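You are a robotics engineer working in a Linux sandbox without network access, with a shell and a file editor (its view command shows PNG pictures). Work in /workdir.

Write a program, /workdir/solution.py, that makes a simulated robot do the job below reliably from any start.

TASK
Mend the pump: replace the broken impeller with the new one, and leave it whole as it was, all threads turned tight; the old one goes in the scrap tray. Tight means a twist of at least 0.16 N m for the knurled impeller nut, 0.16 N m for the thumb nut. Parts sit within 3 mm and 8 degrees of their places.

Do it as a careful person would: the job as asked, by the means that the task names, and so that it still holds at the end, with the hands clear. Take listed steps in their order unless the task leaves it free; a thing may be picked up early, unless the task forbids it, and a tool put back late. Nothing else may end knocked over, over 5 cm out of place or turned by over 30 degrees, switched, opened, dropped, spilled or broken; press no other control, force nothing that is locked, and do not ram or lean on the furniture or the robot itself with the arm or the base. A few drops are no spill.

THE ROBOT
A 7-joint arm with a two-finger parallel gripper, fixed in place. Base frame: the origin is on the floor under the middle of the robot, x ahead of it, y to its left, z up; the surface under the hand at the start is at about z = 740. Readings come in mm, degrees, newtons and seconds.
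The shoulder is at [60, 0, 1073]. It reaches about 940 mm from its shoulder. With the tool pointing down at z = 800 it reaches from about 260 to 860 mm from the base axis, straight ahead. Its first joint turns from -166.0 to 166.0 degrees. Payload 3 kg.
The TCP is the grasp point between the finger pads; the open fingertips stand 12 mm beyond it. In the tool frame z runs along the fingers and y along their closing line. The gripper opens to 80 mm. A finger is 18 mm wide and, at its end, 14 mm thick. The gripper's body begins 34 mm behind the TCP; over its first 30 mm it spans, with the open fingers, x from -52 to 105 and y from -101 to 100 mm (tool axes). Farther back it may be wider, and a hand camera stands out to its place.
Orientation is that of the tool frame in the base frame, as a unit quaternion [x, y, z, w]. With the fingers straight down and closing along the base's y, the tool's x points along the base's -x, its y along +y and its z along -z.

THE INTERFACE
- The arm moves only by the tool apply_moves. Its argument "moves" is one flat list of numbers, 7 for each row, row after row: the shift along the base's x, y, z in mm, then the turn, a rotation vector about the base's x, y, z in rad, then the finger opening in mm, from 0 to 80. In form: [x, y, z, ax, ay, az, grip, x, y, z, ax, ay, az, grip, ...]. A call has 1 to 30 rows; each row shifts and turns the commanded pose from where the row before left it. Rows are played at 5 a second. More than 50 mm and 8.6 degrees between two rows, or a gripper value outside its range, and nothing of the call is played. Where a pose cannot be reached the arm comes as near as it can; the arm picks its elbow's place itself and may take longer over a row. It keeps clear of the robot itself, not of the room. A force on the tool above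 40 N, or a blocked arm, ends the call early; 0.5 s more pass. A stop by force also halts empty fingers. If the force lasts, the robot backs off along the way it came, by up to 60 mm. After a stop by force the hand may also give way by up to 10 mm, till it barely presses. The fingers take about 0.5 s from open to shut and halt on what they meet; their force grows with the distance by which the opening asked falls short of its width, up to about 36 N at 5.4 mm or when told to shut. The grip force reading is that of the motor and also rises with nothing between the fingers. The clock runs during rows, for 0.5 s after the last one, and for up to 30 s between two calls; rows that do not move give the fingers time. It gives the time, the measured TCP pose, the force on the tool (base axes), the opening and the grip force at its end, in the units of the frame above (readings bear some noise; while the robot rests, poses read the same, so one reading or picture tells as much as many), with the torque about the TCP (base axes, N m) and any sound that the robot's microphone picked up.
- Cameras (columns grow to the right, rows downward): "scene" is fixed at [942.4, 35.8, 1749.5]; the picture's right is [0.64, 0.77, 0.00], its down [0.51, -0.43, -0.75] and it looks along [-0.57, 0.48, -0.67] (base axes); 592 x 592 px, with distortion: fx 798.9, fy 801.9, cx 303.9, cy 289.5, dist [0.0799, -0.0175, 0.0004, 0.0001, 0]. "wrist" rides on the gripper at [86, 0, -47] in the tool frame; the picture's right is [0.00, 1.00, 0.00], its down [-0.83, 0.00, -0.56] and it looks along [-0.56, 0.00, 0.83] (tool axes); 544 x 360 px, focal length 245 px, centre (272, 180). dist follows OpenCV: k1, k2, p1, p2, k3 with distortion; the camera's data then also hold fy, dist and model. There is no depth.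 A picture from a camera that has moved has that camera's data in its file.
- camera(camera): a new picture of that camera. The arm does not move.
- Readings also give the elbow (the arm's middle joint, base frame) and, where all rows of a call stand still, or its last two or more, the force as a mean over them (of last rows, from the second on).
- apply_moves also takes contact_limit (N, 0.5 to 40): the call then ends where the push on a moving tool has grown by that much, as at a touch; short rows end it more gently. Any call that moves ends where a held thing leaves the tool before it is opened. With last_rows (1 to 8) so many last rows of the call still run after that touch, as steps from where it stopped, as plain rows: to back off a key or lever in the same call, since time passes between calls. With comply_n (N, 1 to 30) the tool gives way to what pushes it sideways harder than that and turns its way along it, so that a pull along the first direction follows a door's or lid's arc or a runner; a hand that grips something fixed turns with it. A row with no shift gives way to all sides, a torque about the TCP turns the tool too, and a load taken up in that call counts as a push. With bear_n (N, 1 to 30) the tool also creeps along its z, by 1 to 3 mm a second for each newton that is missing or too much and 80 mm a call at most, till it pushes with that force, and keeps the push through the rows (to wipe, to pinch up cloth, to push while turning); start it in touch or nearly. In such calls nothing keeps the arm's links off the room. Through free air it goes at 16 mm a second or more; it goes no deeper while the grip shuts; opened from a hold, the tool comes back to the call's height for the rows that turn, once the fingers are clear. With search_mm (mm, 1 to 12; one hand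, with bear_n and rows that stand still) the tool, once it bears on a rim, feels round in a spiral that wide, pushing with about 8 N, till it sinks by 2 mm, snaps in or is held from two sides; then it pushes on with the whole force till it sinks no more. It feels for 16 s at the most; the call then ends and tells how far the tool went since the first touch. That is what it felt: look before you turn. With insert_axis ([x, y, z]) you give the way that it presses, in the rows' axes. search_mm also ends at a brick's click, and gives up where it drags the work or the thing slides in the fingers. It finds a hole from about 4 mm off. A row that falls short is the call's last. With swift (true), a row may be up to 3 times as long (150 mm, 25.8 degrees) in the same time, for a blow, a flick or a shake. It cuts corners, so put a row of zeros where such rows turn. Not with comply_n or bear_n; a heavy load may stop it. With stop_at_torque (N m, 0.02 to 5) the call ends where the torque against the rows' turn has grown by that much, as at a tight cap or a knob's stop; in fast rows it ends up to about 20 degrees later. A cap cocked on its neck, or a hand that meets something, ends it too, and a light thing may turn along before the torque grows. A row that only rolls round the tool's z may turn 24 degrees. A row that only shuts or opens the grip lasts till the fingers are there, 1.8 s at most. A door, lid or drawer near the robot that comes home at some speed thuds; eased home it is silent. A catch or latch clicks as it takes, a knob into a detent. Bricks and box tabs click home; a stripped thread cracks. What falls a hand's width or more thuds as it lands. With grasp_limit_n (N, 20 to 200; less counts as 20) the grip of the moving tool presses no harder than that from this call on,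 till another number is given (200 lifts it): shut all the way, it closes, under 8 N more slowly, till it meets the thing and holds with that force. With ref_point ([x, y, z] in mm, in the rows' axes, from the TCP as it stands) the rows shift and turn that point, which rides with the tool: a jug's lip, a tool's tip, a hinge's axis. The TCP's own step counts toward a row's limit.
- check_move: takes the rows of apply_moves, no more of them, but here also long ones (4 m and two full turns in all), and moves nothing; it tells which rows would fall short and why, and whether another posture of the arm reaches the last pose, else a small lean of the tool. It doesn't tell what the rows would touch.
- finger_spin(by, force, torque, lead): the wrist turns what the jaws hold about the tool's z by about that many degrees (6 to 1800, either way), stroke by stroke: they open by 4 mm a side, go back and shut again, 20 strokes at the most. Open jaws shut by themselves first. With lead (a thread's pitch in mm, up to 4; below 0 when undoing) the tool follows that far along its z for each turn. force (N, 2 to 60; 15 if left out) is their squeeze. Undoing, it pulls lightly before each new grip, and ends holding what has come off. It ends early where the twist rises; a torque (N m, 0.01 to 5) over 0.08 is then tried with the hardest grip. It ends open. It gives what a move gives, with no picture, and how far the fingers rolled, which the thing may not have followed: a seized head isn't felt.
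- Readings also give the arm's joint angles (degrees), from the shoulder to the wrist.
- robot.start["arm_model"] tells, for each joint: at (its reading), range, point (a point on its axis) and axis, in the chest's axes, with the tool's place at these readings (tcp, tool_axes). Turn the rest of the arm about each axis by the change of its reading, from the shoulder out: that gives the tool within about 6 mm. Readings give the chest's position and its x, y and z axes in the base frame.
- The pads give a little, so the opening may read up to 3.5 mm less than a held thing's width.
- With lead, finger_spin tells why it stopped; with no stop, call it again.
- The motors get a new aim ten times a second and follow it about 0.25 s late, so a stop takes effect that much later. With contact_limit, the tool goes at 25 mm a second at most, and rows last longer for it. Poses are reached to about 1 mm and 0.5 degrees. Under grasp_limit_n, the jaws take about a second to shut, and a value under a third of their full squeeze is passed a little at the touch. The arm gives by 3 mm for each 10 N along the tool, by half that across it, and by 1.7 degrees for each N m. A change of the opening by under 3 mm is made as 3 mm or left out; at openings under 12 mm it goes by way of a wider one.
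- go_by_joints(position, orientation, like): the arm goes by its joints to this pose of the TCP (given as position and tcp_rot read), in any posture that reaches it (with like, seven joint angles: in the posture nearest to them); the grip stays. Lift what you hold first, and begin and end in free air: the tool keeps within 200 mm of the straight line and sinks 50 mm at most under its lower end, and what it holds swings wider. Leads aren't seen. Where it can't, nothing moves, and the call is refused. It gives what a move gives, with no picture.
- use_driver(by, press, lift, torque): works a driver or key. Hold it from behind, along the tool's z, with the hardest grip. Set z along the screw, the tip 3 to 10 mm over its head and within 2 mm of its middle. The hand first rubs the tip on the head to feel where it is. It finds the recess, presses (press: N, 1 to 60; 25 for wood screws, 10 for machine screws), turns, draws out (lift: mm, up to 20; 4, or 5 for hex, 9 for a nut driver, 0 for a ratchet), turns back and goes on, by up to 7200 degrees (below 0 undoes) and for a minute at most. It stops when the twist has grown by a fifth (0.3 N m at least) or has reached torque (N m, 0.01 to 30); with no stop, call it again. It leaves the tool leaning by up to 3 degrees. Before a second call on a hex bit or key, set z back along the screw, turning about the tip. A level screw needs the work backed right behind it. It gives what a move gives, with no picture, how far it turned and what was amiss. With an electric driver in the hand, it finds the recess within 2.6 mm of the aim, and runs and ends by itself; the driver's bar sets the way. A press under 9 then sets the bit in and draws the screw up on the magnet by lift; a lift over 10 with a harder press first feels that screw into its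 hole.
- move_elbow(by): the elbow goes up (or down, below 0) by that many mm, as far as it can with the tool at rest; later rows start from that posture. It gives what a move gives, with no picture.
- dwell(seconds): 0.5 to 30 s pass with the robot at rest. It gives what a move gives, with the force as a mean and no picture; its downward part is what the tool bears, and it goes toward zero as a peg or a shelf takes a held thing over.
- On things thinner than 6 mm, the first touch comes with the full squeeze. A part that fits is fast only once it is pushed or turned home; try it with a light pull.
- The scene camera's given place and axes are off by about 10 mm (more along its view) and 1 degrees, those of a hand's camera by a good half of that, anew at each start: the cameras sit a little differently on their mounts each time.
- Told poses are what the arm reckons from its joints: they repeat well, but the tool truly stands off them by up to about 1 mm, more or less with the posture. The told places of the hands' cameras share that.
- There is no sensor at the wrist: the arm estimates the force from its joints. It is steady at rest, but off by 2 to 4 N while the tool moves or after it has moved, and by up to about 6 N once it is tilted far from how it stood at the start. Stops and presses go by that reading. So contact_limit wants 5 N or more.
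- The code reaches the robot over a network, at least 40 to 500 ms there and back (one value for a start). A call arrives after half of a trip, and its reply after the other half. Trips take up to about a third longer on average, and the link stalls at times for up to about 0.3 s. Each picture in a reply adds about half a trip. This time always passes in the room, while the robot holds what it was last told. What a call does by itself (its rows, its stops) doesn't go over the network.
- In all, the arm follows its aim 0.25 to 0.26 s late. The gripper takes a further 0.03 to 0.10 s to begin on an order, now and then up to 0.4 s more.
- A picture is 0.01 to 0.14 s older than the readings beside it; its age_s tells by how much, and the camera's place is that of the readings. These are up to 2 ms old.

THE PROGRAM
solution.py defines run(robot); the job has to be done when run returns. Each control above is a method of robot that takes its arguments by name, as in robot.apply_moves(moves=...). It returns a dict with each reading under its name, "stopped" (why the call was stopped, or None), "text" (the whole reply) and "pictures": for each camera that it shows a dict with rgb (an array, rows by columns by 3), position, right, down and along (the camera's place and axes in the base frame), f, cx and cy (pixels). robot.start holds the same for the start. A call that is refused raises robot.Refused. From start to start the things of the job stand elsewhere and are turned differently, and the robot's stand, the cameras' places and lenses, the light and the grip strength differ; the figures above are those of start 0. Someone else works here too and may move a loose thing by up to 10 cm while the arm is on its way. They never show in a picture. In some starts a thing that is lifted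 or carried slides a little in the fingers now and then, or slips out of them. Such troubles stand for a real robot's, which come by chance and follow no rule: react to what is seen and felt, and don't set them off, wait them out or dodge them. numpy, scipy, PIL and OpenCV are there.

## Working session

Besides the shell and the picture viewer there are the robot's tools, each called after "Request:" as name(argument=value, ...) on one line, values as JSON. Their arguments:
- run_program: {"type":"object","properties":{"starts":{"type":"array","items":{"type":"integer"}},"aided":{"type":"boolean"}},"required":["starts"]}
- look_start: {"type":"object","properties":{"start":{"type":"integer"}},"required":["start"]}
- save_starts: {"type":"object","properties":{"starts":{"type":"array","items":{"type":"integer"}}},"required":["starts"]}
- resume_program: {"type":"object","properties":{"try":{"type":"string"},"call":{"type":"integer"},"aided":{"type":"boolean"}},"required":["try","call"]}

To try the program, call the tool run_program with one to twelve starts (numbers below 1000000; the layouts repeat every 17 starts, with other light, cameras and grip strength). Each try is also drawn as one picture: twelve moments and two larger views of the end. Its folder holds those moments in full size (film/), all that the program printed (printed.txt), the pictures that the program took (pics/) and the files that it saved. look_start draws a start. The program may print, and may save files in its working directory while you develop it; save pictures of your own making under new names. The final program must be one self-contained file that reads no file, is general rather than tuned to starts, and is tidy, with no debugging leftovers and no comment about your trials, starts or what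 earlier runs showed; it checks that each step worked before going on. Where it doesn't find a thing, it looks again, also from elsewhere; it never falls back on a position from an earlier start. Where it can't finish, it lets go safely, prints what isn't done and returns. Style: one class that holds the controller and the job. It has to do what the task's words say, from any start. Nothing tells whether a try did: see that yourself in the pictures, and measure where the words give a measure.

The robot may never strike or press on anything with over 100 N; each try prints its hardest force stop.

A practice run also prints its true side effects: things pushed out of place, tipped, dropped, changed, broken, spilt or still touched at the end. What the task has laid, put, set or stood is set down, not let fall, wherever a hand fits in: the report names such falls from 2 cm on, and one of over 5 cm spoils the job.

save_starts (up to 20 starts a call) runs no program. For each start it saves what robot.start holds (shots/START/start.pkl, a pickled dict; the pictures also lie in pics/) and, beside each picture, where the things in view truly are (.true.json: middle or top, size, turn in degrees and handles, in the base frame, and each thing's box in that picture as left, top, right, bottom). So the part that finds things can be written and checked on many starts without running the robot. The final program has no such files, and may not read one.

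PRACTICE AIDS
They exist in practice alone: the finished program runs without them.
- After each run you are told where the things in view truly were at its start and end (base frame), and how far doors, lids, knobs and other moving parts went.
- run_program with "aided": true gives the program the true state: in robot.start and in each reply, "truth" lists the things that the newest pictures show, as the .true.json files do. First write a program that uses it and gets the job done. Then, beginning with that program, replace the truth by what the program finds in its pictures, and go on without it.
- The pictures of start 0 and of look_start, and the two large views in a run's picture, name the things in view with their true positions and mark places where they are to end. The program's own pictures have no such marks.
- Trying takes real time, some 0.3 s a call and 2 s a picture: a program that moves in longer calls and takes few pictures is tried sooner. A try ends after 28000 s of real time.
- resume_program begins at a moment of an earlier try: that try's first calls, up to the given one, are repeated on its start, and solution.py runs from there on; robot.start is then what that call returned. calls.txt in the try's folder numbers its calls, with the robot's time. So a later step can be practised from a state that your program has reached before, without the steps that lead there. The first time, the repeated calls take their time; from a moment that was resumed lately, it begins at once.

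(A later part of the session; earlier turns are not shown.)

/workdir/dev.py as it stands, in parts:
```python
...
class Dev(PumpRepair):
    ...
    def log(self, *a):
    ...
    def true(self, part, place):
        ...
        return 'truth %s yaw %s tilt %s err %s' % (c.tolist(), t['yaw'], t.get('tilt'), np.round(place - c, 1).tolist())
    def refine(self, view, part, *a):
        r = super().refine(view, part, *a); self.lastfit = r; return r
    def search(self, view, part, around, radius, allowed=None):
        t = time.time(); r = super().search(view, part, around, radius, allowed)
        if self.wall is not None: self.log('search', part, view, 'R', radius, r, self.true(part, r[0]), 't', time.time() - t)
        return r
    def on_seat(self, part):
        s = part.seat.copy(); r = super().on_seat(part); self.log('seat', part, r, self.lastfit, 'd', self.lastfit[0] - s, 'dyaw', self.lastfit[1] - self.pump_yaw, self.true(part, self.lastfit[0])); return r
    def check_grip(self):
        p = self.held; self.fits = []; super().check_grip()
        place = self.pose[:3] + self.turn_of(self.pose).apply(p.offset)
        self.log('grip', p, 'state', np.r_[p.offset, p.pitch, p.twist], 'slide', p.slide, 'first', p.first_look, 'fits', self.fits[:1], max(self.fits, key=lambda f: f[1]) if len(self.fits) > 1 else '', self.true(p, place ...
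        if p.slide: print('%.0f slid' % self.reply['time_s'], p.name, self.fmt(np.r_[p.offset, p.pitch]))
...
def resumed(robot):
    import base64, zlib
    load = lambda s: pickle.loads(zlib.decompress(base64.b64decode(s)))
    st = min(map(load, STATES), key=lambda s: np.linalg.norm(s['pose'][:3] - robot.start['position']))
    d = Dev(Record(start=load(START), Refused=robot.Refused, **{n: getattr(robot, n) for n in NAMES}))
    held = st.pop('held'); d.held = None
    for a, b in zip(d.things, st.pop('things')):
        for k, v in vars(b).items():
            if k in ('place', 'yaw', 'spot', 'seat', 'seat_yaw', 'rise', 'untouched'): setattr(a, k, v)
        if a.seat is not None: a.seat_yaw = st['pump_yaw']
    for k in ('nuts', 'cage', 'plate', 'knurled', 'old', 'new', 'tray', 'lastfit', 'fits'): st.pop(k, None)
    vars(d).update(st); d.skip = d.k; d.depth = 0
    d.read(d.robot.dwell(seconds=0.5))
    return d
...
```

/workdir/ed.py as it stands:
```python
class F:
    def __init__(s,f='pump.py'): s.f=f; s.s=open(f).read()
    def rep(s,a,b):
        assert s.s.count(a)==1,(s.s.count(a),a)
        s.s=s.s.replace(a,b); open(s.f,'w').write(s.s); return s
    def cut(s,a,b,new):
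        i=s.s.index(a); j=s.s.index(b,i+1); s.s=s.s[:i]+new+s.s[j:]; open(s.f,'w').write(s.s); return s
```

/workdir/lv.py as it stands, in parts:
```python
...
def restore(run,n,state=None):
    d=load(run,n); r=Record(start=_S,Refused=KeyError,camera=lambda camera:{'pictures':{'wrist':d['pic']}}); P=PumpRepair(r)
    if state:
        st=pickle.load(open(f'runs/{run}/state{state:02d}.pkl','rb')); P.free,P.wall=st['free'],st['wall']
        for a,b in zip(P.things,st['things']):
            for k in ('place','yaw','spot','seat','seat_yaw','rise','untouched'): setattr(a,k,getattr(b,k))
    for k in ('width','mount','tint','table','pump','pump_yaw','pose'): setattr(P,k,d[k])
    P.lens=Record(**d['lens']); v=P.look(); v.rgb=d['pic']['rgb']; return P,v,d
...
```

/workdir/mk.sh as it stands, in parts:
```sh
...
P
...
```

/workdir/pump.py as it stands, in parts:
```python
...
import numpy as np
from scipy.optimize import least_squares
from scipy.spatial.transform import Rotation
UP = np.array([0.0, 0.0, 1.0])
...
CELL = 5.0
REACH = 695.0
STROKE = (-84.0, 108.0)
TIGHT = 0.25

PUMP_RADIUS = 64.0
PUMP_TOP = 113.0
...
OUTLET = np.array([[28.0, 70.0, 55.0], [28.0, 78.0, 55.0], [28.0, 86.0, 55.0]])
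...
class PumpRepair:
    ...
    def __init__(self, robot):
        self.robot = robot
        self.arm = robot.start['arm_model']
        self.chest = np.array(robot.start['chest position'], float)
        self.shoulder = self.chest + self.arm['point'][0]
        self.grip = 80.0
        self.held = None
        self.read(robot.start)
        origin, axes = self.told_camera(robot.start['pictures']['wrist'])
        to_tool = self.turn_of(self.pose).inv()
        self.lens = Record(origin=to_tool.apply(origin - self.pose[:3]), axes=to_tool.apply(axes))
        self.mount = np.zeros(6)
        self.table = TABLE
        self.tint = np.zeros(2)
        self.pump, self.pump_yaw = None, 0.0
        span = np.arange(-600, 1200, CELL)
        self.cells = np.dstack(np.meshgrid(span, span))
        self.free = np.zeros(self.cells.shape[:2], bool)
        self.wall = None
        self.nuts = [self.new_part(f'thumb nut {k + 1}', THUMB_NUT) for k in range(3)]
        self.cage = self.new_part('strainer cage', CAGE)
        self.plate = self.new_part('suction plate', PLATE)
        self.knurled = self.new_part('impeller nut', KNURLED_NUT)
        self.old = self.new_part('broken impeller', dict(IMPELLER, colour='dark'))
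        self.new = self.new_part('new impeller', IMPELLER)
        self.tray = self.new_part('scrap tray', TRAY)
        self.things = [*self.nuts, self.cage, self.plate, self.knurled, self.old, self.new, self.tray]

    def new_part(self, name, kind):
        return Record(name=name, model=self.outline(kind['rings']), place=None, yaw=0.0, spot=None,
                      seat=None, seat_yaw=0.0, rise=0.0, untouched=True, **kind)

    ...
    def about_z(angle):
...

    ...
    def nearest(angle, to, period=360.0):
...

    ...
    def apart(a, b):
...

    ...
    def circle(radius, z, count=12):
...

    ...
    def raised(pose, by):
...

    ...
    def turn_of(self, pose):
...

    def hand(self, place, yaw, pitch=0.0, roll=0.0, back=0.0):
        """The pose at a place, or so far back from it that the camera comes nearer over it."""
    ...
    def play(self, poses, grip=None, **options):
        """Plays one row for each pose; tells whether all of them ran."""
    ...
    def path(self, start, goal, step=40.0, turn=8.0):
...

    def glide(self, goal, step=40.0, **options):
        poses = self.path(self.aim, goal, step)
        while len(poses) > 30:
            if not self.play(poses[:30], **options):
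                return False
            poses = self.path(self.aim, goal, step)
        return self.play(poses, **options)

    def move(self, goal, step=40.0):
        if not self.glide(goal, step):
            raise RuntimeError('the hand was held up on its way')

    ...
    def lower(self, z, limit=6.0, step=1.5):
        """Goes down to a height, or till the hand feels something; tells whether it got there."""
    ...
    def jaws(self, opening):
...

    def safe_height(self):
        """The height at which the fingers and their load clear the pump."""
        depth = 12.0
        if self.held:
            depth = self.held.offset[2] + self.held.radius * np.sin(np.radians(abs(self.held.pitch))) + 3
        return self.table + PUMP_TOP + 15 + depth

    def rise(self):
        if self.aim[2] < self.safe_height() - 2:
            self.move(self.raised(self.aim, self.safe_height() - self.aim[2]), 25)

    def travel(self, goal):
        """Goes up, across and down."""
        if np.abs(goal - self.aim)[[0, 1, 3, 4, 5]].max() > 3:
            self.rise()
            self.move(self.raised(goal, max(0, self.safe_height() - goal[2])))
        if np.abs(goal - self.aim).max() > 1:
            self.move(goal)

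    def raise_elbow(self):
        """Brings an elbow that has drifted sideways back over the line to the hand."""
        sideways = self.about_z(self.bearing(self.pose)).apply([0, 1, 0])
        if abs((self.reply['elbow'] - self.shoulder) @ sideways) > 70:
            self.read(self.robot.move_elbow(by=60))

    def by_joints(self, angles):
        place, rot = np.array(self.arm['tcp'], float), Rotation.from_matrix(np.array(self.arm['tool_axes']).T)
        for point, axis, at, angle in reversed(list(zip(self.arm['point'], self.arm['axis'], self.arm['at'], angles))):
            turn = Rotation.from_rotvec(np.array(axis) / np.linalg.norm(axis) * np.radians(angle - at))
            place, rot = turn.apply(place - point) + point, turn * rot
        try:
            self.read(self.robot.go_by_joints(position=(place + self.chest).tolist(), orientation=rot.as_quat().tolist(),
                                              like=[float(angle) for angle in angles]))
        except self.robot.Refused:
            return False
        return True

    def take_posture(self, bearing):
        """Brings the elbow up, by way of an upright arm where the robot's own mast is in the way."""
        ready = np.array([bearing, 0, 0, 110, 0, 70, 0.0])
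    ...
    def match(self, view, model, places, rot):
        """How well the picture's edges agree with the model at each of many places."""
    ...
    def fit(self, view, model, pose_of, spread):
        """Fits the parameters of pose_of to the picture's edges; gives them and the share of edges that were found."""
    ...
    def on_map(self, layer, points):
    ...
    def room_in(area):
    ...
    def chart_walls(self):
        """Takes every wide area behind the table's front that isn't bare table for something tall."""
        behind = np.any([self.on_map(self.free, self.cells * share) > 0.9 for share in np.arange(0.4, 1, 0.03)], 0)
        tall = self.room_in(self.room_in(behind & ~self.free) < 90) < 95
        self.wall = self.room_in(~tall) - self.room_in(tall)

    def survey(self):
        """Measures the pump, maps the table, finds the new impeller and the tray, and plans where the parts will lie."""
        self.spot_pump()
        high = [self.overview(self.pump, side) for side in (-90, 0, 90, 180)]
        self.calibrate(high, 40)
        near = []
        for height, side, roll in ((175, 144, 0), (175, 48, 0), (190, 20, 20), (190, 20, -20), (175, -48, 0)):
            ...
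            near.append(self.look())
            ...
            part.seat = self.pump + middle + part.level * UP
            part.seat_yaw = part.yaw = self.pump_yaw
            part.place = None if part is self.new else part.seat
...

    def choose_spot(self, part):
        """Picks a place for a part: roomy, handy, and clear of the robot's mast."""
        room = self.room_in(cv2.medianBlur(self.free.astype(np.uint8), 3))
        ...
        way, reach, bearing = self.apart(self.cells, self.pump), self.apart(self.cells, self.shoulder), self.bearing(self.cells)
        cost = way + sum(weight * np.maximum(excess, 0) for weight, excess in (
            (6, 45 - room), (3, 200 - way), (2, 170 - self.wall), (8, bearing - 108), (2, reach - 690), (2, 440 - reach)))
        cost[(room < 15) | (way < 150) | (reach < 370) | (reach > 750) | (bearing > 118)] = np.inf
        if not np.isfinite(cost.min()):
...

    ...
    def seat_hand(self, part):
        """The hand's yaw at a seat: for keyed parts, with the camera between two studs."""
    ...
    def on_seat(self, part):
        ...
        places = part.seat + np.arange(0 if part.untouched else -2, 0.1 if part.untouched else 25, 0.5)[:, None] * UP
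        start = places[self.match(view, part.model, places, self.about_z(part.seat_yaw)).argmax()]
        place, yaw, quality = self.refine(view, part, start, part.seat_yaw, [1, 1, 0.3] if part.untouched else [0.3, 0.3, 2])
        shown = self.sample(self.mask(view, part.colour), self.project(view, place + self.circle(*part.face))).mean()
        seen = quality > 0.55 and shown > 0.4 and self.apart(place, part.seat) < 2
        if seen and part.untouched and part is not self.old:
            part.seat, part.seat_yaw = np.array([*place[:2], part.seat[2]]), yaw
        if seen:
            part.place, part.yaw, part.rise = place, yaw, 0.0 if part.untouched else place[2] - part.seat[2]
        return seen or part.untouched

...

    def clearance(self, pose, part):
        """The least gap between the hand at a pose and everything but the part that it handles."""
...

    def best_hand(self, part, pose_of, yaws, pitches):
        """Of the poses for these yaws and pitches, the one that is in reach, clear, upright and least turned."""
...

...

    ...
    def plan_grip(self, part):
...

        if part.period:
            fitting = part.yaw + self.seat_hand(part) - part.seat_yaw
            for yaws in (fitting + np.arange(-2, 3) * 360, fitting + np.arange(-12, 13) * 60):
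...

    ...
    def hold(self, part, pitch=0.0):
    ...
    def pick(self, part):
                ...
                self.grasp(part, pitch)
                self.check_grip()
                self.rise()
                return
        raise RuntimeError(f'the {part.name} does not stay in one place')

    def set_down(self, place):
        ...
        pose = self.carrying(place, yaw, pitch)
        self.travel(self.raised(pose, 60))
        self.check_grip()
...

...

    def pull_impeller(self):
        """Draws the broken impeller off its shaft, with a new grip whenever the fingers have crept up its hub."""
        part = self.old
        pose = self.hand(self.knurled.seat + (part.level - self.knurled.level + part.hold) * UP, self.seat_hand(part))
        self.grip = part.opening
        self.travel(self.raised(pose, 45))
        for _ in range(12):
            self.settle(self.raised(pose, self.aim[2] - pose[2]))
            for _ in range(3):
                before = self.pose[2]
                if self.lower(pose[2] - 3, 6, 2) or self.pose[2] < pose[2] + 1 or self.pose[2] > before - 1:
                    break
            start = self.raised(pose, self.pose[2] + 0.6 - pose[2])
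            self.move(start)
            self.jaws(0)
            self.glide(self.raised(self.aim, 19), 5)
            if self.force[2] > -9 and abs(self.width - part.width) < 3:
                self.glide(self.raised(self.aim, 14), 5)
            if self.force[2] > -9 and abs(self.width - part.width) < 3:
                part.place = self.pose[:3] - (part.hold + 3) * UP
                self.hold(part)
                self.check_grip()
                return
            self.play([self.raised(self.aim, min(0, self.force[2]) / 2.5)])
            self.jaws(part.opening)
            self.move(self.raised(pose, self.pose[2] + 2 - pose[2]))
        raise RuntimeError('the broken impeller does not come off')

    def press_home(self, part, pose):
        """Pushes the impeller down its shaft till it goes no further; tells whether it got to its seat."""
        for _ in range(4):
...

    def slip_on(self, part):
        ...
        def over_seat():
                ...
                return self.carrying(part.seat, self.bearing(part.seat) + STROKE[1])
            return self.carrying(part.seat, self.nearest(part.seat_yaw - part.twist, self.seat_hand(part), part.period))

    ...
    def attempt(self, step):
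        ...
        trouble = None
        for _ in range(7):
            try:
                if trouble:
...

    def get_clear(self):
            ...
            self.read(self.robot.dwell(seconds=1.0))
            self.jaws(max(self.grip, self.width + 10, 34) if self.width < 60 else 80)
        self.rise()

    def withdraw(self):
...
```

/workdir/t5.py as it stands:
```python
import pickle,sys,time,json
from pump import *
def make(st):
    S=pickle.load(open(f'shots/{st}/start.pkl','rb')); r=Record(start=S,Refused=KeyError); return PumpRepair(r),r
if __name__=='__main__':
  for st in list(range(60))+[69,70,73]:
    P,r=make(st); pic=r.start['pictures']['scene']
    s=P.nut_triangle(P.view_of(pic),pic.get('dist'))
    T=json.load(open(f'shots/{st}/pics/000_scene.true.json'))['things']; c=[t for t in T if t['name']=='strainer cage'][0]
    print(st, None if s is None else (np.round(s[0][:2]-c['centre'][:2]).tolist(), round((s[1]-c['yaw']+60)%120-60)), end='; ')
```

```bash
cd /workdir && cp pump.py pump_v1.py && python3 - <<'E'
from ed import F
f=F('pump.py')
# seat yaw is the pump's yaw
f.rep("seat=None, seat_yaw=0.0, rise=0.0","seat=None, rise=0.0")
f.rep("part.seat_yaw = part.yaw = self.pump_yaw","part.yaw = self.pump_yaw")
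f.rep("""        start = places[self.match(view, part.model, places, self.about_z(part.seat_yaw)).argmax()]
        place, yaw, quality = self.refine(view, part, start, part.seat_yaw, [1, 1, 0.3] if part.untouched else [0.3, 0.3, 2])
""","""        model, rot = part.model[part.model[:, 9] == 0], self.about_z(self.pump_yaw)
        place = places[self.match(view, model, places, rot).argmax()]
        shift, quality = self.fit(view, model, lambda x: (place + x, rot), [1, 1, 0.3] if part.untouched else [0.3, 0.3, 2])
        place = place + shift
""")
f.rep("part.seat, part.seat_yaw = np.array([*place[:2], part.seat[2]]), yaw","part.seat = np.array([*place[:2], part.seat[2]])")
f.rep("part.place, part.yaw, part.rise = place, yaw, 0.0 if","part.place, part.yaw, part.rise = place, self.pump_yaw, 0.0 if")
f.rep("self.seat_hand(part) - part.seat_yaw","self.seat_hand(part) - self.pump_yaw")
f.rep("self.nearest(part.seat_yaw - part.twist","self.nearest(self.pump_yaw - part.twist")
# wiggle pull
f.cut("    def pull_impeller(self):","    def press_home",'''    def pull_impeller(self):
        """Works the broken impeller up its shaft, twisting it to and fro, with a new grip after each pull."""
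        part = self.old
        pose = self.hand(self.knurled.seat + (part.level - self.knurled.level + part.hold) * UP, self.seat_hand(part))
        self.grip = part.opening
        self.travel(self.raised(pose, 45))
        for _ in range(12):
            self.move(self.raised(pose, self.aim[2] - pose[2]))
            for _ in range(3):
                before = self.pose[2]
                if self.lower(pose[2] - 3, 6, 2) or self.pose[2] < pose[2] + 1 or self.pose[2] > before - 1:
                    break
            start = self.raised(pose, self.pose[2] + 0.6 - pose[2])
            self.move(start)
            self.jaws(0)
            self.play([start + [0, 0, 5 + 0.4 * k, 4 * (-1) ** k, 0, 0] for k in range(29)] + [self.raised(start, 17)])
            for _ in range(2):
                if self.force[2] > -9 and abs(self.width - part.width) < 3:
                    self.glide(self.raised(self.aim, 8), 3)
            if self.force[2] > -9 and abs(self.width - part.width) < 3:
                part.place = self.pose[:3] - (part.hold + 3) * UP
                self.hold(part)
                self.check_grip()
                return
            self.play([self.raised(self.aim, min(0, self.force[2]) / 2.5)])
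            self.jaws(part.opening)
            self.move(self.raised(pose, self.pose[2] + 2 - pose[2]))
        raise RuntimeError('the broken impeller does not come off')

''')
# low carry
f.cut("    def glide(self","    def move(self",'''    def glide(self, goal, step=40.0, **options):
        return self.follow(self.path(self.aim, goal, step), **options)

    def follow(self, poses, **options):
        return all(self.play(poses[k:k + 30], **options) for k in range(0, len(poses), 30))

''')
f.cut("    def safe_height(self):","    def raise_elbow",'''    def rise(self):
        """Brings the empty hand to the height at which it clears the pump."""
        if self.aim[2] < self.table + CRUISE - 2:
            self.move(self.raised(self.aim, self.table + CRUISE - self.aim[2]), 25)

    def travel(self, goal):
        """Goes up, across and down; a load goes gently, and no higher than what stands in its way calls for."""
        if np.abs(goal - self.aim)[[0, 1, 3, 4, 5]].max() <= 3:
            corners = [self.aim, goal]
        elif self.held:
            corners = np.array([self.aim] + self.path(self.aim, goal, 14))
            corners[:, 2] = maximum_filter1d([self.least_height(pose) for pose in corners], 3)
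            corners[:, 2] = np.maximum(corners[:, 2], min(self.aim[2], goal[2]))
            corners = [self.aim, *corners, goal]
        else:
            corners = [self.aim, *(self.raised(end, max(0, self.table + CRUISE - end[2])) for end in (self.aim, goal)), goal]
        poses = [pose for start, end in zip(corners, corners[1:]) if np.abs(end - start).max() > 0.5
                 for pose in self.path(start, end, 25 if self.held else 35)]
        if not self.follow(poses):
            raise RuntimeError('the hand was held up on its way')

    def least_height(self, pose):
        """How high the hand has to be at a pose for itself and its load to pass over everything."""
        part = self.held
        rim = self.turn_of(pose).apply(part.offset) + self.circle(part.radius, -part.radius * abs(np.sin(np.radians(part.pitch))), 24)
        for height in np.arange(LOW, PUMP_TOP + 15, 5):
            pose = self.raised(pose, self.table + height - rim[0, 2] - pose[2])
            if min(self.clearance(pose, part), self.gap(pose[:3] + rim, part)) > 9:
                break
        return pose[2]

''')
f.rep("from scipy.optimize","from scipy.ndimage import maximum_filter1d\nfrom scipy.optimize")
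f.rep("REACH = 695.0\n","REACH = 695.0\nCRUISE = 140.0\nLOW = 49.0\n")
f.cut("    def clearance(self","    def best_hand",'''    def gap(self, points, part):
        """The least gap between some points and everything but the part that is being handled."""
        posts = [(self.pump, PUMP_RADIUS, PUMP_TOP)]
        posts += [(self.pump + point, 15, 62) for point in self.about_z(self.pump_yaw).apply(OUTLET)]
        posts += [(other.place, other.radius, other.height) for other in self.things
                  if other is not part and other.place is not None and not (other is self.tray and part is self.old)]
        heights = points[:, 2] - self.table
        gaps = [np.maximum(self.apart(points, place) - radius, heights - top).min() for place, radius, top in posts]
        return min(*gaps, (self.on_map(self.wall, points) + 0.45 * heights).min())

    def clearance(self, pose, part):
        """The room that the hand has at a pose."""
        body = [[x, y, z] for x in (-52, -13, 26, 65, 105) for y in np.linspace(-101, 101, 9) for z in (-34, -110)]
        fingers = [[x, side * (part.opening / 2 + y), z] for x in (-9, 9) for side in (-1, 1) for y, z in ((14, 12), (28, -25))]
        points = pose[:3] + self.turn_of(pose).apply(body + fingers)
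        return min(self.gap(points, part), points[:len(body), 2].min() - self.table)

''')
f.rep("""                self.check_grip()
                self.rise()
                return
        raise RuntimeError(f'the {part.name} does not stay""","""                self.check_grip()
                return
        raise RuntimeError(f'the {part.name} does not stay""")
f.rep("self.travel(self.raised(pose, 60))","self.travel(self.raised(pose, LOW))")
f.rep("""            self.jaws(max(self.grip, self.width + 10, 34) if self.width < 60 else 80)
        self.rise()
""","""            self.jaws(max(self.grip, self.width + 10, 34) if self.width < 60 else 80)
            self.rise()
""")
# spots
f.rep("        self.wall = None\n","        self.wall = self.brink = None\n")
f.rep('''        """Takes every wide area behind the table's front that isn't bare table for something tall."""''',
      '''        """Maps the distance to the table's front edge, and to every wide area behind it that isn't bare table."""''')
f.rep("        self.wall = self.room_in(~tall) - self.room_in(tall)\n","        self.wall, self.brink = self.room_in(~tall) - self.room_in(tall), self.room_in(behind)\n")
f.rep('''"""Picks a place for a part: roomy, handy, and clear of the robot's mast."""''','''"""Picks a place for a part: roomy, handy, well in from the table's edge and clear of the robot's mast."""''')
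f.cut("        cost = way + sum(","        cost[(room < 15)",'''        cost = self.apart(self.cells, part.seat) + sum(weight * np.maximum(excess, 0) for weight, excess in (
            (6, 45 - room), (3, 170 + part.radius / 2 - way), (2, 150 - self.wall), (2, 150 - self.brink),
            (8, bearing - 108), (2, reach - 690), (2, 440 - reach)))
''')
f.rep("for _ in range(7):\n            try:","for _ in range(10):\n            try:")
f=F('dev.py')
f.rep("'seat', 'seat_yaw', 'rise'","'seat', 'rise'").rep("        if a.seat is not None: a.seat_yaw = st['pump_yaw']\n","")
f.cut("    def on_seat(self, part):","    def check_grip","""    def fit(self, *a):
        r = super().fit(*a); self.lastfit = r; return r
    def on_seat(self, part):
        s = part.seat.copy(); r = super().on_seat(part); self.log('seat', part, r, self.lastfit, 'd', part.place - s, self.true(part, part.place)); return r
""")
f.cut("    def refine(self","    def search","")
f=F('lv.py'); f.rep("'seat','seat_yaw','rise'","'seat','rise'")
E
cat t6.py
```

```text
from t5 import *
tiles=[]
for st in (0,1,3,6,7,9,10,12,13,15,16):
    P,r=make(st); D=[pickle.load(open(f'runs/019_start{st}/c{k}.pkl','rb')) for k in range(10)]
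    def look(d):
        r.camera=lambda camera:{'pictures':{'wrist':d['pic']}}; P.width=d['w']; return P.look()
    V=[look(d) for d in D]; high=V[:3]; t=time.time()
    P.pump,P.pump_yaw=P.nut_triangle(V[1]); c=[t for t in D[0]['truth'] if t['name']=='strainer cage'][0]
    print(st,'coarse',np.round(P.pump[:2]-c['centre'][:2]),end=' ')
    it=iter(high+[V[0]]); it2=iter([V[3],V[4],V[8],V[9],V[5]])
    P.spot_pump=lambda:None; P.overview=lambda *a:next(it); P.move=lambda *a:None; P.look=lambda:next(it2); P.locate=lambda th:print('LOCATE',th.name)
    P.survey()
    print(np.round(P.pump-[*c['centre'][:2],740],1),round(P.pump_yaw-c['yaw'],1),np.round(P.new.place),round(P.new.yaw),np.round(P.tray.place),round(P.tray.yaw),[(t['centre'],t['yaw']) for t in D[1]['truth'] if t['name'] in('new impeller','scrap tray')],round(time.time()-t,1))
    if P.apart(P.new.place,P.pump)>1:
        p,pose=P.plan_grip(P.new); print('    grip',p,round(pose[3]-P.bearing(pose)),round(P.clearance(pose,P.new)),round(P.stretch(pose)))
    im=np.dstack([P.free*110,P.free*140,P.free*110+(P.wall<0)*120]).astype(np.uint8); im=cv2.resize(im,None,fx=2,fy=2,interpolation=cv2.INTER_NEAREST)
    px=lambda p:tuple(np.round((p[:2]+600)/2.5).astype(int))
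    for th in P.things:
        if th.spot is not None: cv2.circle(im,px(th.spot),int(th.radius/2.5),(0,255,255),1)
        cv2.circle(im,px(th.place),int(th.radius/2.5),(255,255,255),1)
    cv2.circle(im,px(P.shoulder),300,(255,0,0),1); cv2.circle(im,px(P.shoulder),4,(255,0,0),-1)
    tiles.append(im[::-1][80:540,60:560] if st!=9 else im[::-1][190:650,180:680])
tiles.append(tiles[0]*0)
cv2.imwrite('v/a.png',np.vstack([np.hstack(tiles[i:i+4]) for i in range(0,12,4)]))
```

```bash
cd /workdir && python3 t6.py 2>&1 | grep -v "^    grip" | cut -c1-110 && python3 -c "
import cv2; a=cv2.imread('v/a.png'); cv2.imwrite('v/a.png',cv2.resize(a,None,fx=.75,fy=.75,interpolation=cv2.INTER_AREA))"
```

```text
0 coarse [-4.  1.] [-0.8  0.5  0.4] 0.1 [314. 518. 740.] 23 [393. 689. 740.] 27 [([315.0, 517.0, 753.0], 45.0)
1 coarse [-2.  7.] [-1.2 -0.4 -0.5] -0.1 [333. 538. 740.] -10 [184. 563. 740.] -20 [([336.0, 539.0, 753.0], -7
3 coarse [1. 2.] [-0.2  0.1 -0.3] 0.0 [392. 600. 740.] 28 [394. 786. 740.] -29 [([393.0, 600.0, 753.0], 91.0),
6 coarse [5. 0.] [-0.2  0.3  0.3] 0.1 [123. 761. 740.] 15 [290. 621. 740.] 31 [([124.0, 760.0, 753.0], 17.0), 
7 coarse [ 3. -4.] [ 0.5 -0.7 -0.5] -0.1 [244. 582. 739.] 19 [352. 739. 739.] -21 [([244.0, 584.0, 753.0], 44.
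9 coarse [ 4. -5.] [-0.5 -0.7 -0.8] 0.0 [410. 506. 739.] -23 [691. 106. 739.] 21 [([411.0, 507.0, 753.0], 38.0
10 coarse [ 4. -8.] [-0.4 -0.5 -1.1] 0.5 [314. 490. 739.] 2 [361. 632. 739.] 1 [([313.0, 490.0, 753.0], 179.0)
12 coarse [ 8. -3.] [ 0.2 -0.2 -0.4] 0.0 [114. 442. 740.] 5 [384. 626. 740.] -29 [([113.0, 442.0, 753.0], -173
13 coarse [-3. -2.] [-0.8  0.3 -0.1] 0.1 [387. 564. 740.] -12 [395. 768. 740.] -16 [([389.0, 564.0, 753.0], -1
15 coarse [ 5. -2.] [-0.4 -0.4 -0.6] -0.0 [290. 582. 739.] -7 [373. 766. 739.] 17 [([291.0, 583.0, 753.0], -8.
16 coarse [ 3. -4.] [ 0.1  0.1 -0.4] 0.0 [161. 476. 740.] 28 [385. 653. 740.] -8 [([161.0, 476.0, 753.0], 87.0
```

View /workdir/v/a.png

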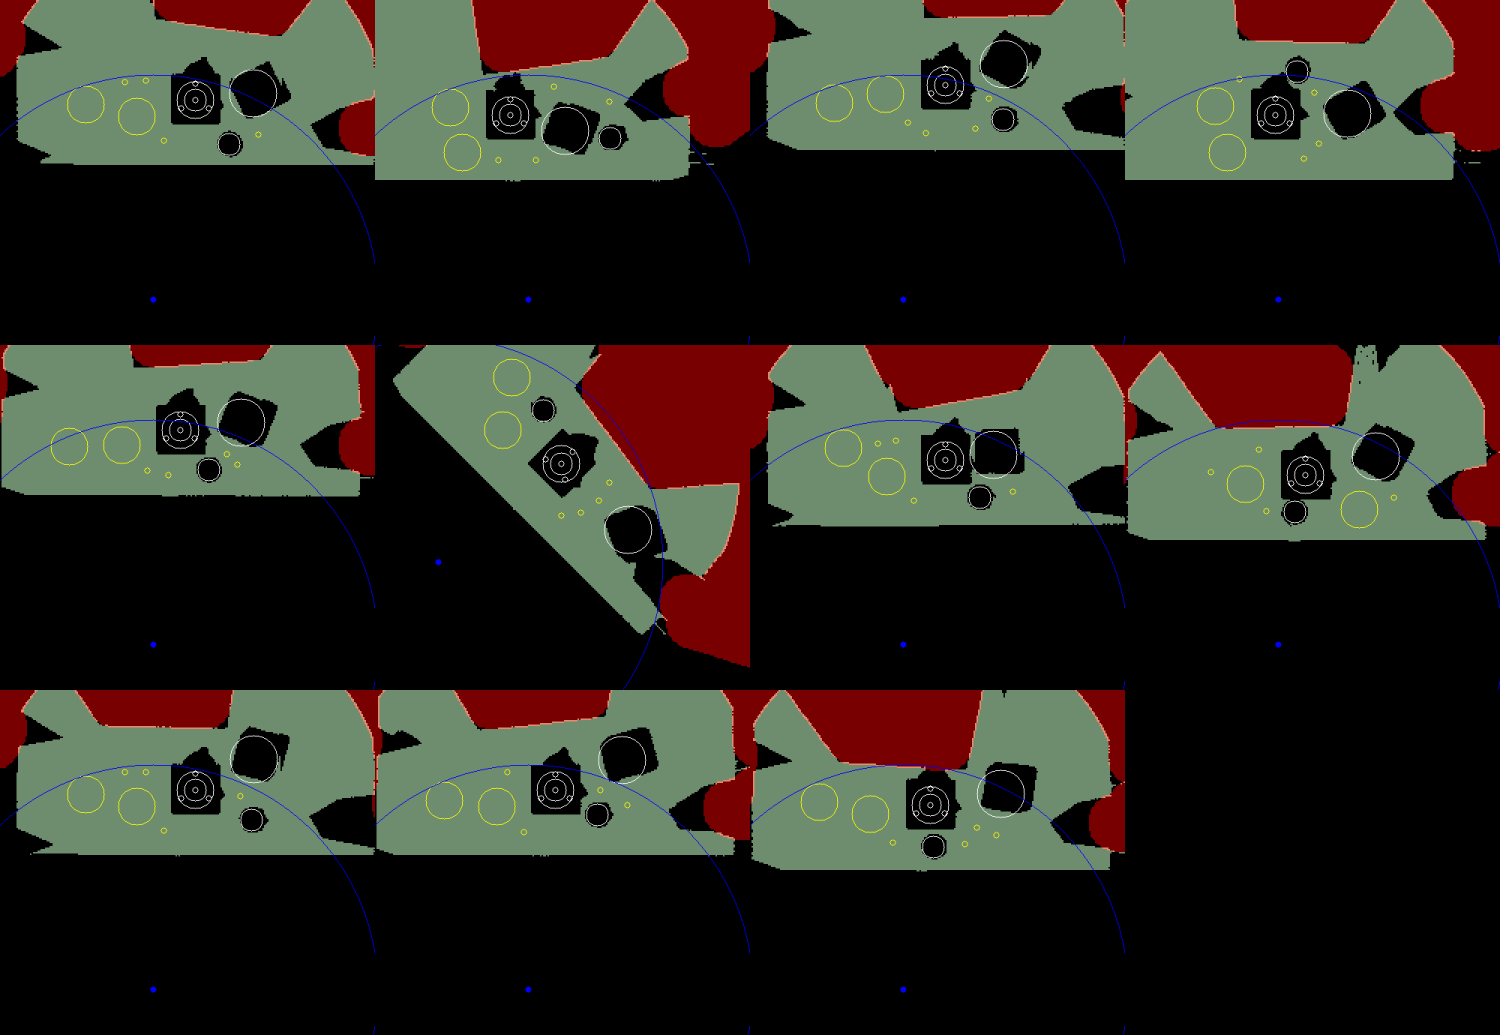

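```bash
cd /workdir && python3 - <<'E'
from ed import F
f=F('pump.py')
f.rep("(2, 150 - self.brink),","(2, 160 - part.radius - self.brink),")
E
./mk.sh
```

```text
(no output)
```

Request:
run_program(starts=[1,6,9,10,13,16], aided=true)

```text
start 1: the program ran to its end; ended at 1234 s after 639 calls; force stops 0; side effects: none; picture: runs/032_start1/film.png
truly, at the start (base frame, mm): new impeller middle [336.0, 539.0, 753.0], turned -78.0 degrees; suction plate middle [0.0, 615.0, 815.0], turned 0.0 degrees; strainer cage middle [0.0, 615.0, 831.0], turned 0.0 degrees; thumb nut middle [0.0, 669.0, 845.0], turned 0.0 degrees; thumb nut middle [-47.0, 588.0, 845.0], turned 0.0 degrees; thumb nut middle [47.0, 588.0, 845.0], turned 0.0 degrees; scrap top [186.0, 565.0, 744.0], turned -19.0 degrees; scrap tray middle [186.0, 565.0, 755.0], turned -19.0 degrees
truly, at the end (base frame, mm): suction plate middle [0.0, 616.0, 815.0], turned 0.0 degrees; strainer cage middle [1.0, 615.0, 831.0], turned 0.0 degrees; thumb nut middle [0.0, 669.0, 845.0], turned 138.0 degrees; thumb nut middle [-47.0, 588.0, 845.0], turned 141.0 degrees; thumb nut middle [47.0, 588.0, 845.0], turned 141.0 degrees; broken impeller middle [187.0, 564.0, 757.0], turned 3.0 degrees; scrap top [186.0, 565.0, 744.0], turned -19.0 degrees; leaflet middle [103.0, 870.0, 873.0], turned 8.0 degrees; scrap tray middle [186.0, 565.0, 755.0], turned -19.0 degrees
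876 TROUBLE row 2 steps farther than a row can; nothing moved
The pump is mended, and the broken impeller lies in the scrap tray.
t 1233.9 pics 75 calls 639

start 6: the program ran to its end; ended at 1363 s after 644 calls; force stops 0; side effects: none; picture: runs/032_start6/film.png
truly, at the start (base frame, mm): new impeller middle [124.0, 760.0, 753.0], turned 17.0 degrees; suction plate middle [50.0, 615.0, 815.0], turned 0.0 degrees; strainer cage middle [50.0, 615.0, 831.0], turned 0.0 degrees; thumb nut middle [50.0, 669.0, 845.0], turned 0.0 degrees; thumb nut middle [3.0, 588.0, 845.0], turned 0.0 degrees; thumb nut middle [97.0, 588.0, 845.0], turned 0.0 degrees; scrap top [292.0, 619.0, 744.0], turned 121.0 degrees; scrap tray middle [292.0, 619.0, 755.0], turned 121.0 degrees
truly, at the end (base frame, mm): suction plate middle [50.0, 615.0, 815.0], turned 0.0 degrees; strainer cage middle [51.0, 615.0, 831.0], turned 0.0 degrees; thumb nut middle [50.0, 669.0, 845.0], turned 137.0 degrees; thumb nut middle [3.0, 588.0, 845.0], turned 142.0 degrees; thumb nut middle [97.0, 588.0, 845.0], turned 138.0 degrees; broken impeller middle [293.0, 620.0, 757.0], turned -6.0 degrees; scrap top [292.0, 619.0, 744.0], turned 121.0 degrees; leaflet middle [141.0, 951.0, 873.0], turned -2.0 degrees; scrap tray middle [292.0, 619.0, 755.0], turned 121.0 degrees
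659 TROUBLE the new impeller needs a new grip
The pump is mended, and the broken impeller lies in the scrap tray.
t 1362.7 pics 79 calls 644

start 9: the program ran to its end; ended at 1202 s after 647 calls; force stops 1, the hardest at 40 N; side effects: none; picture: runs/032_start9/film.png
truly, at the start (base frame, mm): new impeller middle [411.0, 507.0, 753.0], turned 38.0 degrees; suction plate middle [470.0, 329.0, 815.0], turned -45.0 degrees; strainer cage middle [470.0, 329.0, 831.0], turned -45.0 degrees; thumb nut middle [508.0, 367.0, 845.0], turned -45.0 degrees; thumb nut middle [418.0, 343.0, 845.0], turned -45.0 degrees; thumb nut middle [484.0, 277.0, 845.0], turned -45.0 degrees; scrap top [695.0, 106.0, 744.0], turned 20.0 degrees
truly, at the end (base frame, mm): suction plate middle [471.0, 330.0, 815.0], turned -45.0 degrees; strainer cage middle [471.0, 329.0, 831.0], turned -45.0 degrees; thumb nut middle [508.0, 367.0, 845.0], turned -28.0 degrees; thumb nut middle [418.0, 343.0, 845.0], turned 101.0 degrees; thumb nut middle [484.0, 277.0, 845.0], turned 98.0 degrees; broken impeller middle [695.0, 104.0, 757.0], turned -66.0 degrees; scrap top [695.0, 106.0, 744.0], turned 20.0 degrees; leaflet middle [715.0, 468.0, 873.0], turned -53.0 degrees; scrap tray middle [695.0, 106.0, 755.0], turned 20.0 degrees
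1040 TROUBLE the thumb nut 1 slipped out of the fingers
1057 slid thumb nut 1 [0.9, -0.0, 18.8, -21.0]
1062 slid thumb nut 1 [0.9, -0.0, 18.8, -21.0]
1068 TROUBLE the thumb nut 1 needs a new grip
The pump is mended, and the broken impeller lies in the scrap tray.
t 1201.6 pics 81 calls 647

start 10: the program ran to its end; ended at 1165 s after 618 calls; force stops 0; side effects: none; picture: runs/032_start10/film.png
truly, at the start (base frame, mm): new impeller middle [313.0, 490.0, 753.0], turned 179.0 degrees; suction plate middle [200.0, 615.0, 815.0], turned 0.0 degrees; strainer cage middle [200.0, 615.0, 831.0], turned 0.0 degrees; thumb nut middle [200.0, 669.0, 845.0], turned 0.0 degrees; thumb nut middle [153.0, 588.0, 845.0], turned 0.0 degrees; thumb nut middle [247.0, 588.0, 845.0], turned 0.0 degrees; scrap top [363.0, 632.0, 744.0], turned 0.0 degrees
truly, at the end (base frame, mm): suction plate middle [199.0, 616.0, 815.0], turned 0.0 degrees; strainer cage middle [199.0, 614.0, 831.0], turned 0.0 degrees; thumb nut middle [200.0, 669.0, 845.0], turned -147.0 degrees; thumb nut middle [153.0, 588.0, 845.0], turned 141.0 degrees; thumb nut middle [247.0, 588.0, 845.0], turned 143.0 degrees; broken impeller middle [364.0, 632.0, 757.0], turned 79.0 degrees; scrap top [363.0, 632.0, 744.0], turned 0.0 degrees; leaflet middle [233.0, 904.0, 873.0], turned 10.0 degrees; scrap tray middle [363.0, 632.0, 755.0], turned 0.0 degrees
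The pump is mended, and the broken impeller lies in the scrap tray.
t 1164.8 pics 73 calls 618

start 13: the program ran to its end; ended at 928 s after 563 calls; force stops 0; side effects: none; picture: runs/032_start13/film.png
truly, at the start (base frame, mm): new impeller middle [389.0, 564.0, 753.0], turned -130.0 degrees; suction plate middle [200.0, 665.0, 815.0], turned 0.0 degrees; strainer cage middle [200.0, 665.0, 831.0], turned 0.0 degrees; thumb nut middle [200.0, 719.0, 845.0], turned 0.0 degrees; thumb nut middle [153.0, 638.0, 845.0], turned 0.0 degrees; thumb nut middle [247.0, 638.0, 845.0], turned 0.0 degrees; scrap top [397.0, 768.0, 744.0], turned -15.0 degrees
truly, at the end (base frame, mm): new impeller middle [200.0, 665.0, 800.0], turned -120.0 degrees; suction plate middle [-164.0, 560.0, 749.0], turned -8.0 degrees; strainer cage middle [-40.0, 680.0, 761.0], turned 23.0 degrees; knurled impeller nut middle [-160.0, 681.0, 747.0], turned 48.0 degrees; thumb nut middle [-35.0, 560.0, 747.0], turned 73.0 degrees; thumb nut middle [41.0, 590.0, 747.0], turned -2.0 degrees; thumb nut middle [457.0, 635.0, 747.0], turned 37.0 degrees; broken impeller middle [393.0, 750.0, 757.0], turned 6.0 degrees; scrap top [397.0, 768.0, 744.0], turned -15.0 degrees
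607 TROUBLE the impeller nut needs a new grip
641 TROUBLE the impeller nut needs a new grip
654 TROUBLE the impeller nut slipped out of the fingers
702 TROUBLE the impeller nut needs a new grip
737 TROUBLE the impeller nut needs a new grip
774 TROUBLE the impeller nut needs a new grip
810 TROUBLE the impeller nut needs a new grip
849 TROUBLE the impeller nut needs a new grip
871 slid impeller nut [-4.2, 0.0, 17.7, 15.0]
879 slid impeller nut [-4.2, 0.0, 17.7, 15.0]
886 TROUBLE the impeller nut needs a new grip
923 TROUBLE the impeller nut needs a new grip
Stopped: the impeller nut needs a new grip. Not done: fit the impeller nut; fit the suction plate; fit the strainer cage; fit the thumb nut 3; fit the thumb nut 2; fit the thumb nut 1.
t 928.4 pics 98 calls 563

start 16: the program ran to its end; ended at 1021 s after 599 calls; force stops 2, the hardest at 42 N; side effects: none; picture: runs/032_start16/film.png
truly, at the start (base frame, mm): new impeller middle [161.0, 476.0, 753.0], turned 87.0 degrees; suction plate middle [150.0, 615.0, 815.0], turned 0.0 degrees; strainer cage middle [150.0, 615.0, 831.0], turned 0.0 degrees; thumb nut middle [150.0, 669.0, 845.0], turned 0.0 degrees; thumb nut middle [103.0, 588.0, 845.0], turned 0.0 degrees; thumb nut middle [197.0, 588.0, 845.0], turned 0.0 degrees; scrap top [389.0, 662.0, 744.0], turned -99.0 degrees; leaflet middle [64.0, 836.0, 873.0], turned -4.0 degrees
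truly, at the end (base frame, mm): new impeller middle [150.0, 615.0, 801.0], turned 60.0 degrees; suction plate middle [325.0, 496.0, 749.0], turned -13.0 degrees; strainer cage middle [-50.0, 590.0, 761.0], turned 26.0 degrees; knurled impeller nut middle [-160.0, 540.0, 747.0], turned 85.0 degrees; thumb nut middle [-169.0, 609.0, 747.0], turned 79.0 degrees; thumb nut middle [10.0, 485.0, 747.0], turned 77.0 degrees; thumb nut middle [440.0, 536.0, 747.0], turned 32.0 degrees; broken impeller middle [391.0, 662.0, 757.0], turned -11.0 degrees; scrap top [389.0, 662.0, 744.0], turned -99.0 degrees; leaflet middle [64.0, 836.0, 873.0], turned -4.0 degrees
497 TROUBLE the hand was held up on its way
606 slid new impeller [3.3, 0.0, 24.4, -6.6]
615 slid new impeller [3.3, 0.0, 24.4, -6.6]
622 TROUBLE the new impeller needs a new grip
700 TROUBLE the impeller nut needs a new grip
736 TROUBLE the impeller nut needs a new grip
770 TROUBLE the impeller nut needs a new grip
808 TROUBLE the impeller nut needs a new grip
842 TROUBLE the impeller nut needs a new grip
880 TROUBLE the impeller nut needs a new grip
914 TROUBLE the impeller nut needs a new grip
947 TROUBLE the impeller nut needs a new grip
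981 TROUBLE the impeller nut needs a new grip
1015 TROUBLE the impeller nut needs a new grip
Stopped: the impeller nut needs a new grip. Not done: fit the impeller nut; fit the suction plate; fit the strainer cage; fit the thumb nut 3; fit the thumb nut 2; fit the thumb nut 1.
t 1021.0 pics 106 calls 599
```

```bash
cd /workdir && cat > sh.sh <<'E'
#!/bin/bash
# sh.sh run from-pattern nlines [skip matches]
awk -v p="$2" -v n="$3" -v k="${4:-1}" '$0~p{c++} c>=k&&m<n{print; m++}' runs/$1/log.txt | sed 's/^ *//; s/the force on the tool changed.*/CONTACT/; s/the torque grew.*/TORQUE/; s/; the commanded pose.*//; s/\([0-9]\.[0-9]\)0\b/\1/g; s/ gf [0-9.]* j3 [-0-9.]*//; s/{.contact_limit.: /cl/' | cut -c1-${W:-170}
E
chmod +x sh.sh; ./sh.sh 032_start13 '>slip_on impeller nut' 28; echo; ./sh.sh 032_start16 '>slip_on impeller nut' 22; grep -h "^ *seat new\|^ *seat impeller" runs/032_start{13,16,1,6}/log.txt | cut -c1-200
```

```text
>slip_on impeller nut
#325 590.8 30r [332.2, -13.5, 126.8] a31 g0  -> (173.0 666.8 882.0) F (-1.9 0.2 -0.8) Tz 0.02 w 21.8 
#326 592.2 4r [26.5, -1.3, -27.8] a3 g0  -> (199.6 665.9 854.6) F (0.9 -0.2 -0.9) Tz 0.18 w 21.8 
#327 LOOK 52 [199.6, 665.9, 854.6, 186.1, 1.7, -14.9]
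grip impeller nut state [-4.3, -0.0, 15.6, 15.0, -216.1] slide 0.0 first ([-4.9, 0.1, 15.6, 15.1, -216.1] 0.75) fits (([-5.1, -0.0, 15.5, 15.5, -216.1] 0.91))  truth [199
>park
>set_down [-160.0, 680.0, 739.3]
#328 599.2 30r [-359.4, 14.8, -47.2] a-33 g0  -> (-159.5 681.8 807.2) F (-0.1 1.9 -0.5) Tz -0.26 w 21.6 
#329 600.0 1r [-0.1, -0.6, -2.8] a0 g0  -> (-160.0 680.9 804.8) F (-1.0 1.2 0.7) Tz -0.05 w 21.6 
#330 LOOK 53 [-160.0, 680.9, 804.8, 152.9, -6.9, -13.4]
grip impeller nut state [-4.3, -0.0, 15.6, 15.0, -216.1] slide 0.0 first ([-4.9, 0.1, 15.6, 15.1, -216.1] 0.75) fits (([-5.1, 0.0, 15.7, 15.7, -216.1] 0.93))  truth [-160
#331 601.2 1r [0.0, -0.3, -35.1] a-0 g0  -> (-158.8 680.2 769.7) F (-1.4 1.6 -0.2) Tz 0.06 w 21.6 
#332 604.0 12r [0.0, 0.0, -22.1] a0 g0 cl6} -> (-159.7 680.6 755.9) F (-0.6 1.9 0.5) Tz 0.16 w 21.6 stopped in row 11: CONTACT
#333 604.8 1r [0.0, 0.0, 0.0] a0 g34  -> (-159.7 680.6 755.9) F (-0.7 2.0 0.5) Tz 0.17 w 33.5 
#334 606.0 3r [0.0, 0.0, 75.0] a0 g34  -> (-158.7 679.9 830.6) F (-0.1 0.9 -0.1) Tz -0.03 w 33.5 
#335 607.0 1r [-37.1, 10.7, -0.3] a-0 g34  -> (-197.0 690.1 830.4) F (0.0 1.2 -0.1) Tz 0.03 w 33.5 
#336 LOOK 54 [-197.0, 690.1, 830.4, 152.9, -7.0, -13.3]
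search impeller nut view54 R 25 ([-160.0, 680.8, 739.3] -63.19 0.9) truth [-160.0, 681.0, 740.0] yaw 91.0 tilt 0 err [-0.0, -0.2, -0.7] t 0.02
TROUBLE RuntimeError('the impeller nut needs a new grip')
scene truth [["suction plate", [-164.0, 560.0, 749.0], 0], ["strainer cage", [-40.0, 680.0, 761.0], 0], ["knurled impeller nut", [-160.0, 681.0, 747.0], 0], ["thumb nut",
#338 609.1 dwell {'seconds': 1.0} -> (-196.3 690.5 830.6) F (-0.3 0.6 0.4) Tz 0.02 w 33.5 
#339 610.1 1r [0.0, 0.0, 0.0] a0 g44  -> (-196.3 690.5 830.6) F (-0.3 0.6 0.3) Tz 0.01 w 43.6 
#340 611.3 2r [0.0, 0.0, 48.7] a0 g44  -> (-196.8 690.7 879.5) F (0.3 2.2 -1.2) Tz -0.32 w 43.6 
>put_on impeller nut
>pick impeller nut
#341 612.4 2r [-0.2, 1.3, -48.8] a-0 g34  -> (-197.0 692.5 831.3) F (0.2 0.8 -0.6) Tz 0.04 w 33.5 
#342 LOOK 55 [-197.0, 692.5, 831.3, 152.8, -7.0, -13.3]
search impeller nut view55 R 10 ([-160.0, 680.7, 739.3] -63.19 0.85) truth [-160.0, 681.0, 740.0] yaw 91.0 tilt 0 err [-0.0, -0.3, -0.7] t 0.02

>slip_on impeller nut
#367 685.5 30r [308.9, 75.2, 112.9] a18 g0  -> (151.0 614.4 869.8) F (-2.3 1.9 1.1) Tz -0.01 w 21.8 stops so far: 2, the hardest at 42 N
#368 686.3 1r [-0.3, 0.2, -14.0] a0 g0  -> (150.4 614.0 855.8) F (-3.3 2.8 -1.1) Tz 0.07 w 21.8 stops so far: 2, the hardest at 42 N
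#369 LOOK 59 [150.4, 614.0, 855.8, 189.6, 2.4, -14.8]
grip impeller nut state [-4.1, 0.0, 15.7, 15.0, -234.6] slide 0.0 first ([-4.5, 0.2, 15.7, 15.7, -234.6] 0.83) fits (([-4.6, 0.1, 15.8, 15.8, -234.6] 0.95))  truth [150.0
>park
>set_down [-160.0, 540.0, 740.3]
#370 693.2 29r [-310.0, -75.0, -50.0] a-18 g0  -> (-159.7 540.1 805.5) F (-2.0 1.5 -0.1) Tz 0.09 w 21.8 stops so far: 2, the hardest at 42 N
#371 LOOK 60 [-159.7, 540.1, 805.5, 172.2, -1.9, -14.8]
grip impeller nut state [-4.1, 0.0, 15.7, 15.0, -234.6] slide 0.0 first ([-4.5, 0.2, 15.7, 15.7, -234.6] 0.83) fits (([-4.8, 0.2, 15.8, 16.1, -234.6] 0.92))  truth [-159.
#372 694.3 1r [-0.1, -0.0, -35.0] a-0 g0  -> (-159.7 540.3 770.3) F (-3.1 2.1 1.3) Tz 0.09 w 21.8 stops so far: 2, the hardest at 42 N
#373 697.0 11r [0.0, 0.0, -21.9] a0 g0 cl6} -> (-159.3 539.5 756.5) F (-1.2 2.0 2.8) Tz -0.04 w 21.8 stops so far: 2, the hardest at 42 N | stopped in row 10: CONTACT
#374 698.1 1r [0.0, 0.0, 0.0] a0 g34  -> (-159.3 539.5 756.5) F (-1.3 2.2 2.1) Tz -0.03 w 34.0 stops so far: 2, the hardest at 42 N
#375 699.4 3r [0.0, 0.0, 75.0] a0 g34  -> (-159.2 539.2 831.5) F (-1.6 1.9 -1.2) Tz -0.07 w 34.0 stops so far: 2, the hardest at 42 N
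#376 700.4 2r [-45.4, 6.7, 0.0] a-0 g34  -> (-204.7 546.5 831.5) F (0.2 1.8 -0.4) Tz -0.05 w 34.0 stops so far: 2, the hardest at 42 N
#377 LOOK 61 [-204.7, 546.5, 831.5, 172.1, -2.2, -15.1]
search impeller nut view61 R 25 ([-159.1, 539.9, 740.3] -62.32 0.86) truth [-159.0, 539.0, 740.0] yaw 84.0 tilt 0 err [-0.1, 0.9, 0.3] t 0.02
TROUBLE RuntimeError('the impeller nut needs a new grip')
scene truth [["new impeller", [150.0, 615.0, 801.0], 2], ["suction plate", [325.0, 496.0, 749.0], 0], ["strainer cage", [-50.0, 590.0, 761.0], 0], ["knurled impeller nut"
#379 702.7 dwell {'seconds': 1.0} -> (-204.8 546.3 831.6) F (0.1 1.7 -0.2) Tz -0.04 w 34.0 stops so far: 2, the hardest at 42 N
#380 703.6 1r [0.0, 0.0, 0.0] a0 g44  -> (-204.8 546.3 831.6) F (0.1 1.7 -0.4) Tz -0.05 w 43.9 stops so far: 2, the hardest at 42 N
#381 704.7 2r [0.0, 0.0, 48.7] a0 g44  -> (-204.9 546.3 880.4) F (-2.2 2.6 -2.4) Tz -0.13 w 43.9 stops so far: 2, the hardest at 42 N
  seat impeller nut True ([0.2, -0.5, -0.1] 0.81) d [0.2, -0.5, -0.1] truth [200.0, 665.0, 814.0] yaw 0.0 tilt 0 err [-0.7, -0.2, -0.7]
  seat new impeller True ([0.1, 0.3, -0.2] 0.74) d [0.1, 0.3, 0.3] truth [200.0, 665.0, 786.5] yaw -120.0 tilt 0 err [-0.8, 0.6, 0.2]
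  seat impeller nut True ([-0.2, -0.1, -0.0] 0.83) d [-0.2, -0.1, -0.0] truth [150.0, 615.0, 814.0] yaw 0.0 tilt 0 err [-0.0, 0.0, 0.3]
  seat new impeller True ([0.0, -0.2, 0.6] 0.79) d [0.0, -0.2, 0.1] truth [150.0, 615.0, 787.5] yaw 60.0 tilt 2 err [0.2, -0.0, -0.1]
  seat impeller nut True ([-0.1, 0.0, -0.0] 0.84) d [-0.1, 0.0, -0.0] truth [0.0, 615.0, 814.0] yaw 0.0 tilt 0 err [-1.1, -0.4, -0.9]
  seat new impeller True ([-0.3, 0.1, -0.6] 0.81) d [-0.3, 0.1, -0.1] truth [0.0, 615.0, 787.5] yaw -120.0 tilt 2 err [-1.4, -0.3, -1.5]
  seat impeller nut True ([0.0, 0.0, -0.4] 0.86) d [0.0, 0.0, -0.4] truth [0.0, 615.0, 814.0] yaw 144.0 tilt 0 err [-1.1, -0.4, -1.3]
  seat impeller nut True ([0.3, -0.1, -0.0] 0.87) d [0.3, -0.1, -0.0] truth [50.0, 615.0, 814.0] yaw 0.0 tilt 0 err [0.2, 0.3, 0.7]
  seat new impeller True ([0.4, 0.1, -0.8] 0.81) d [0.4, 0.1, -0.8] truth [50.0, 615.0, 787.5] yaw -180.0 tilt 1 err [0.2, 0.5, -0.5]
  seat impeller nut True ([-0.1, -0.0, 0.2] 0.74) d [-0.1, -0.0, -0.3] truth [50.0, 615.0, 814.0] yaw 140.0 tilt 0 err [0.1, 0.3, 0.5]
```

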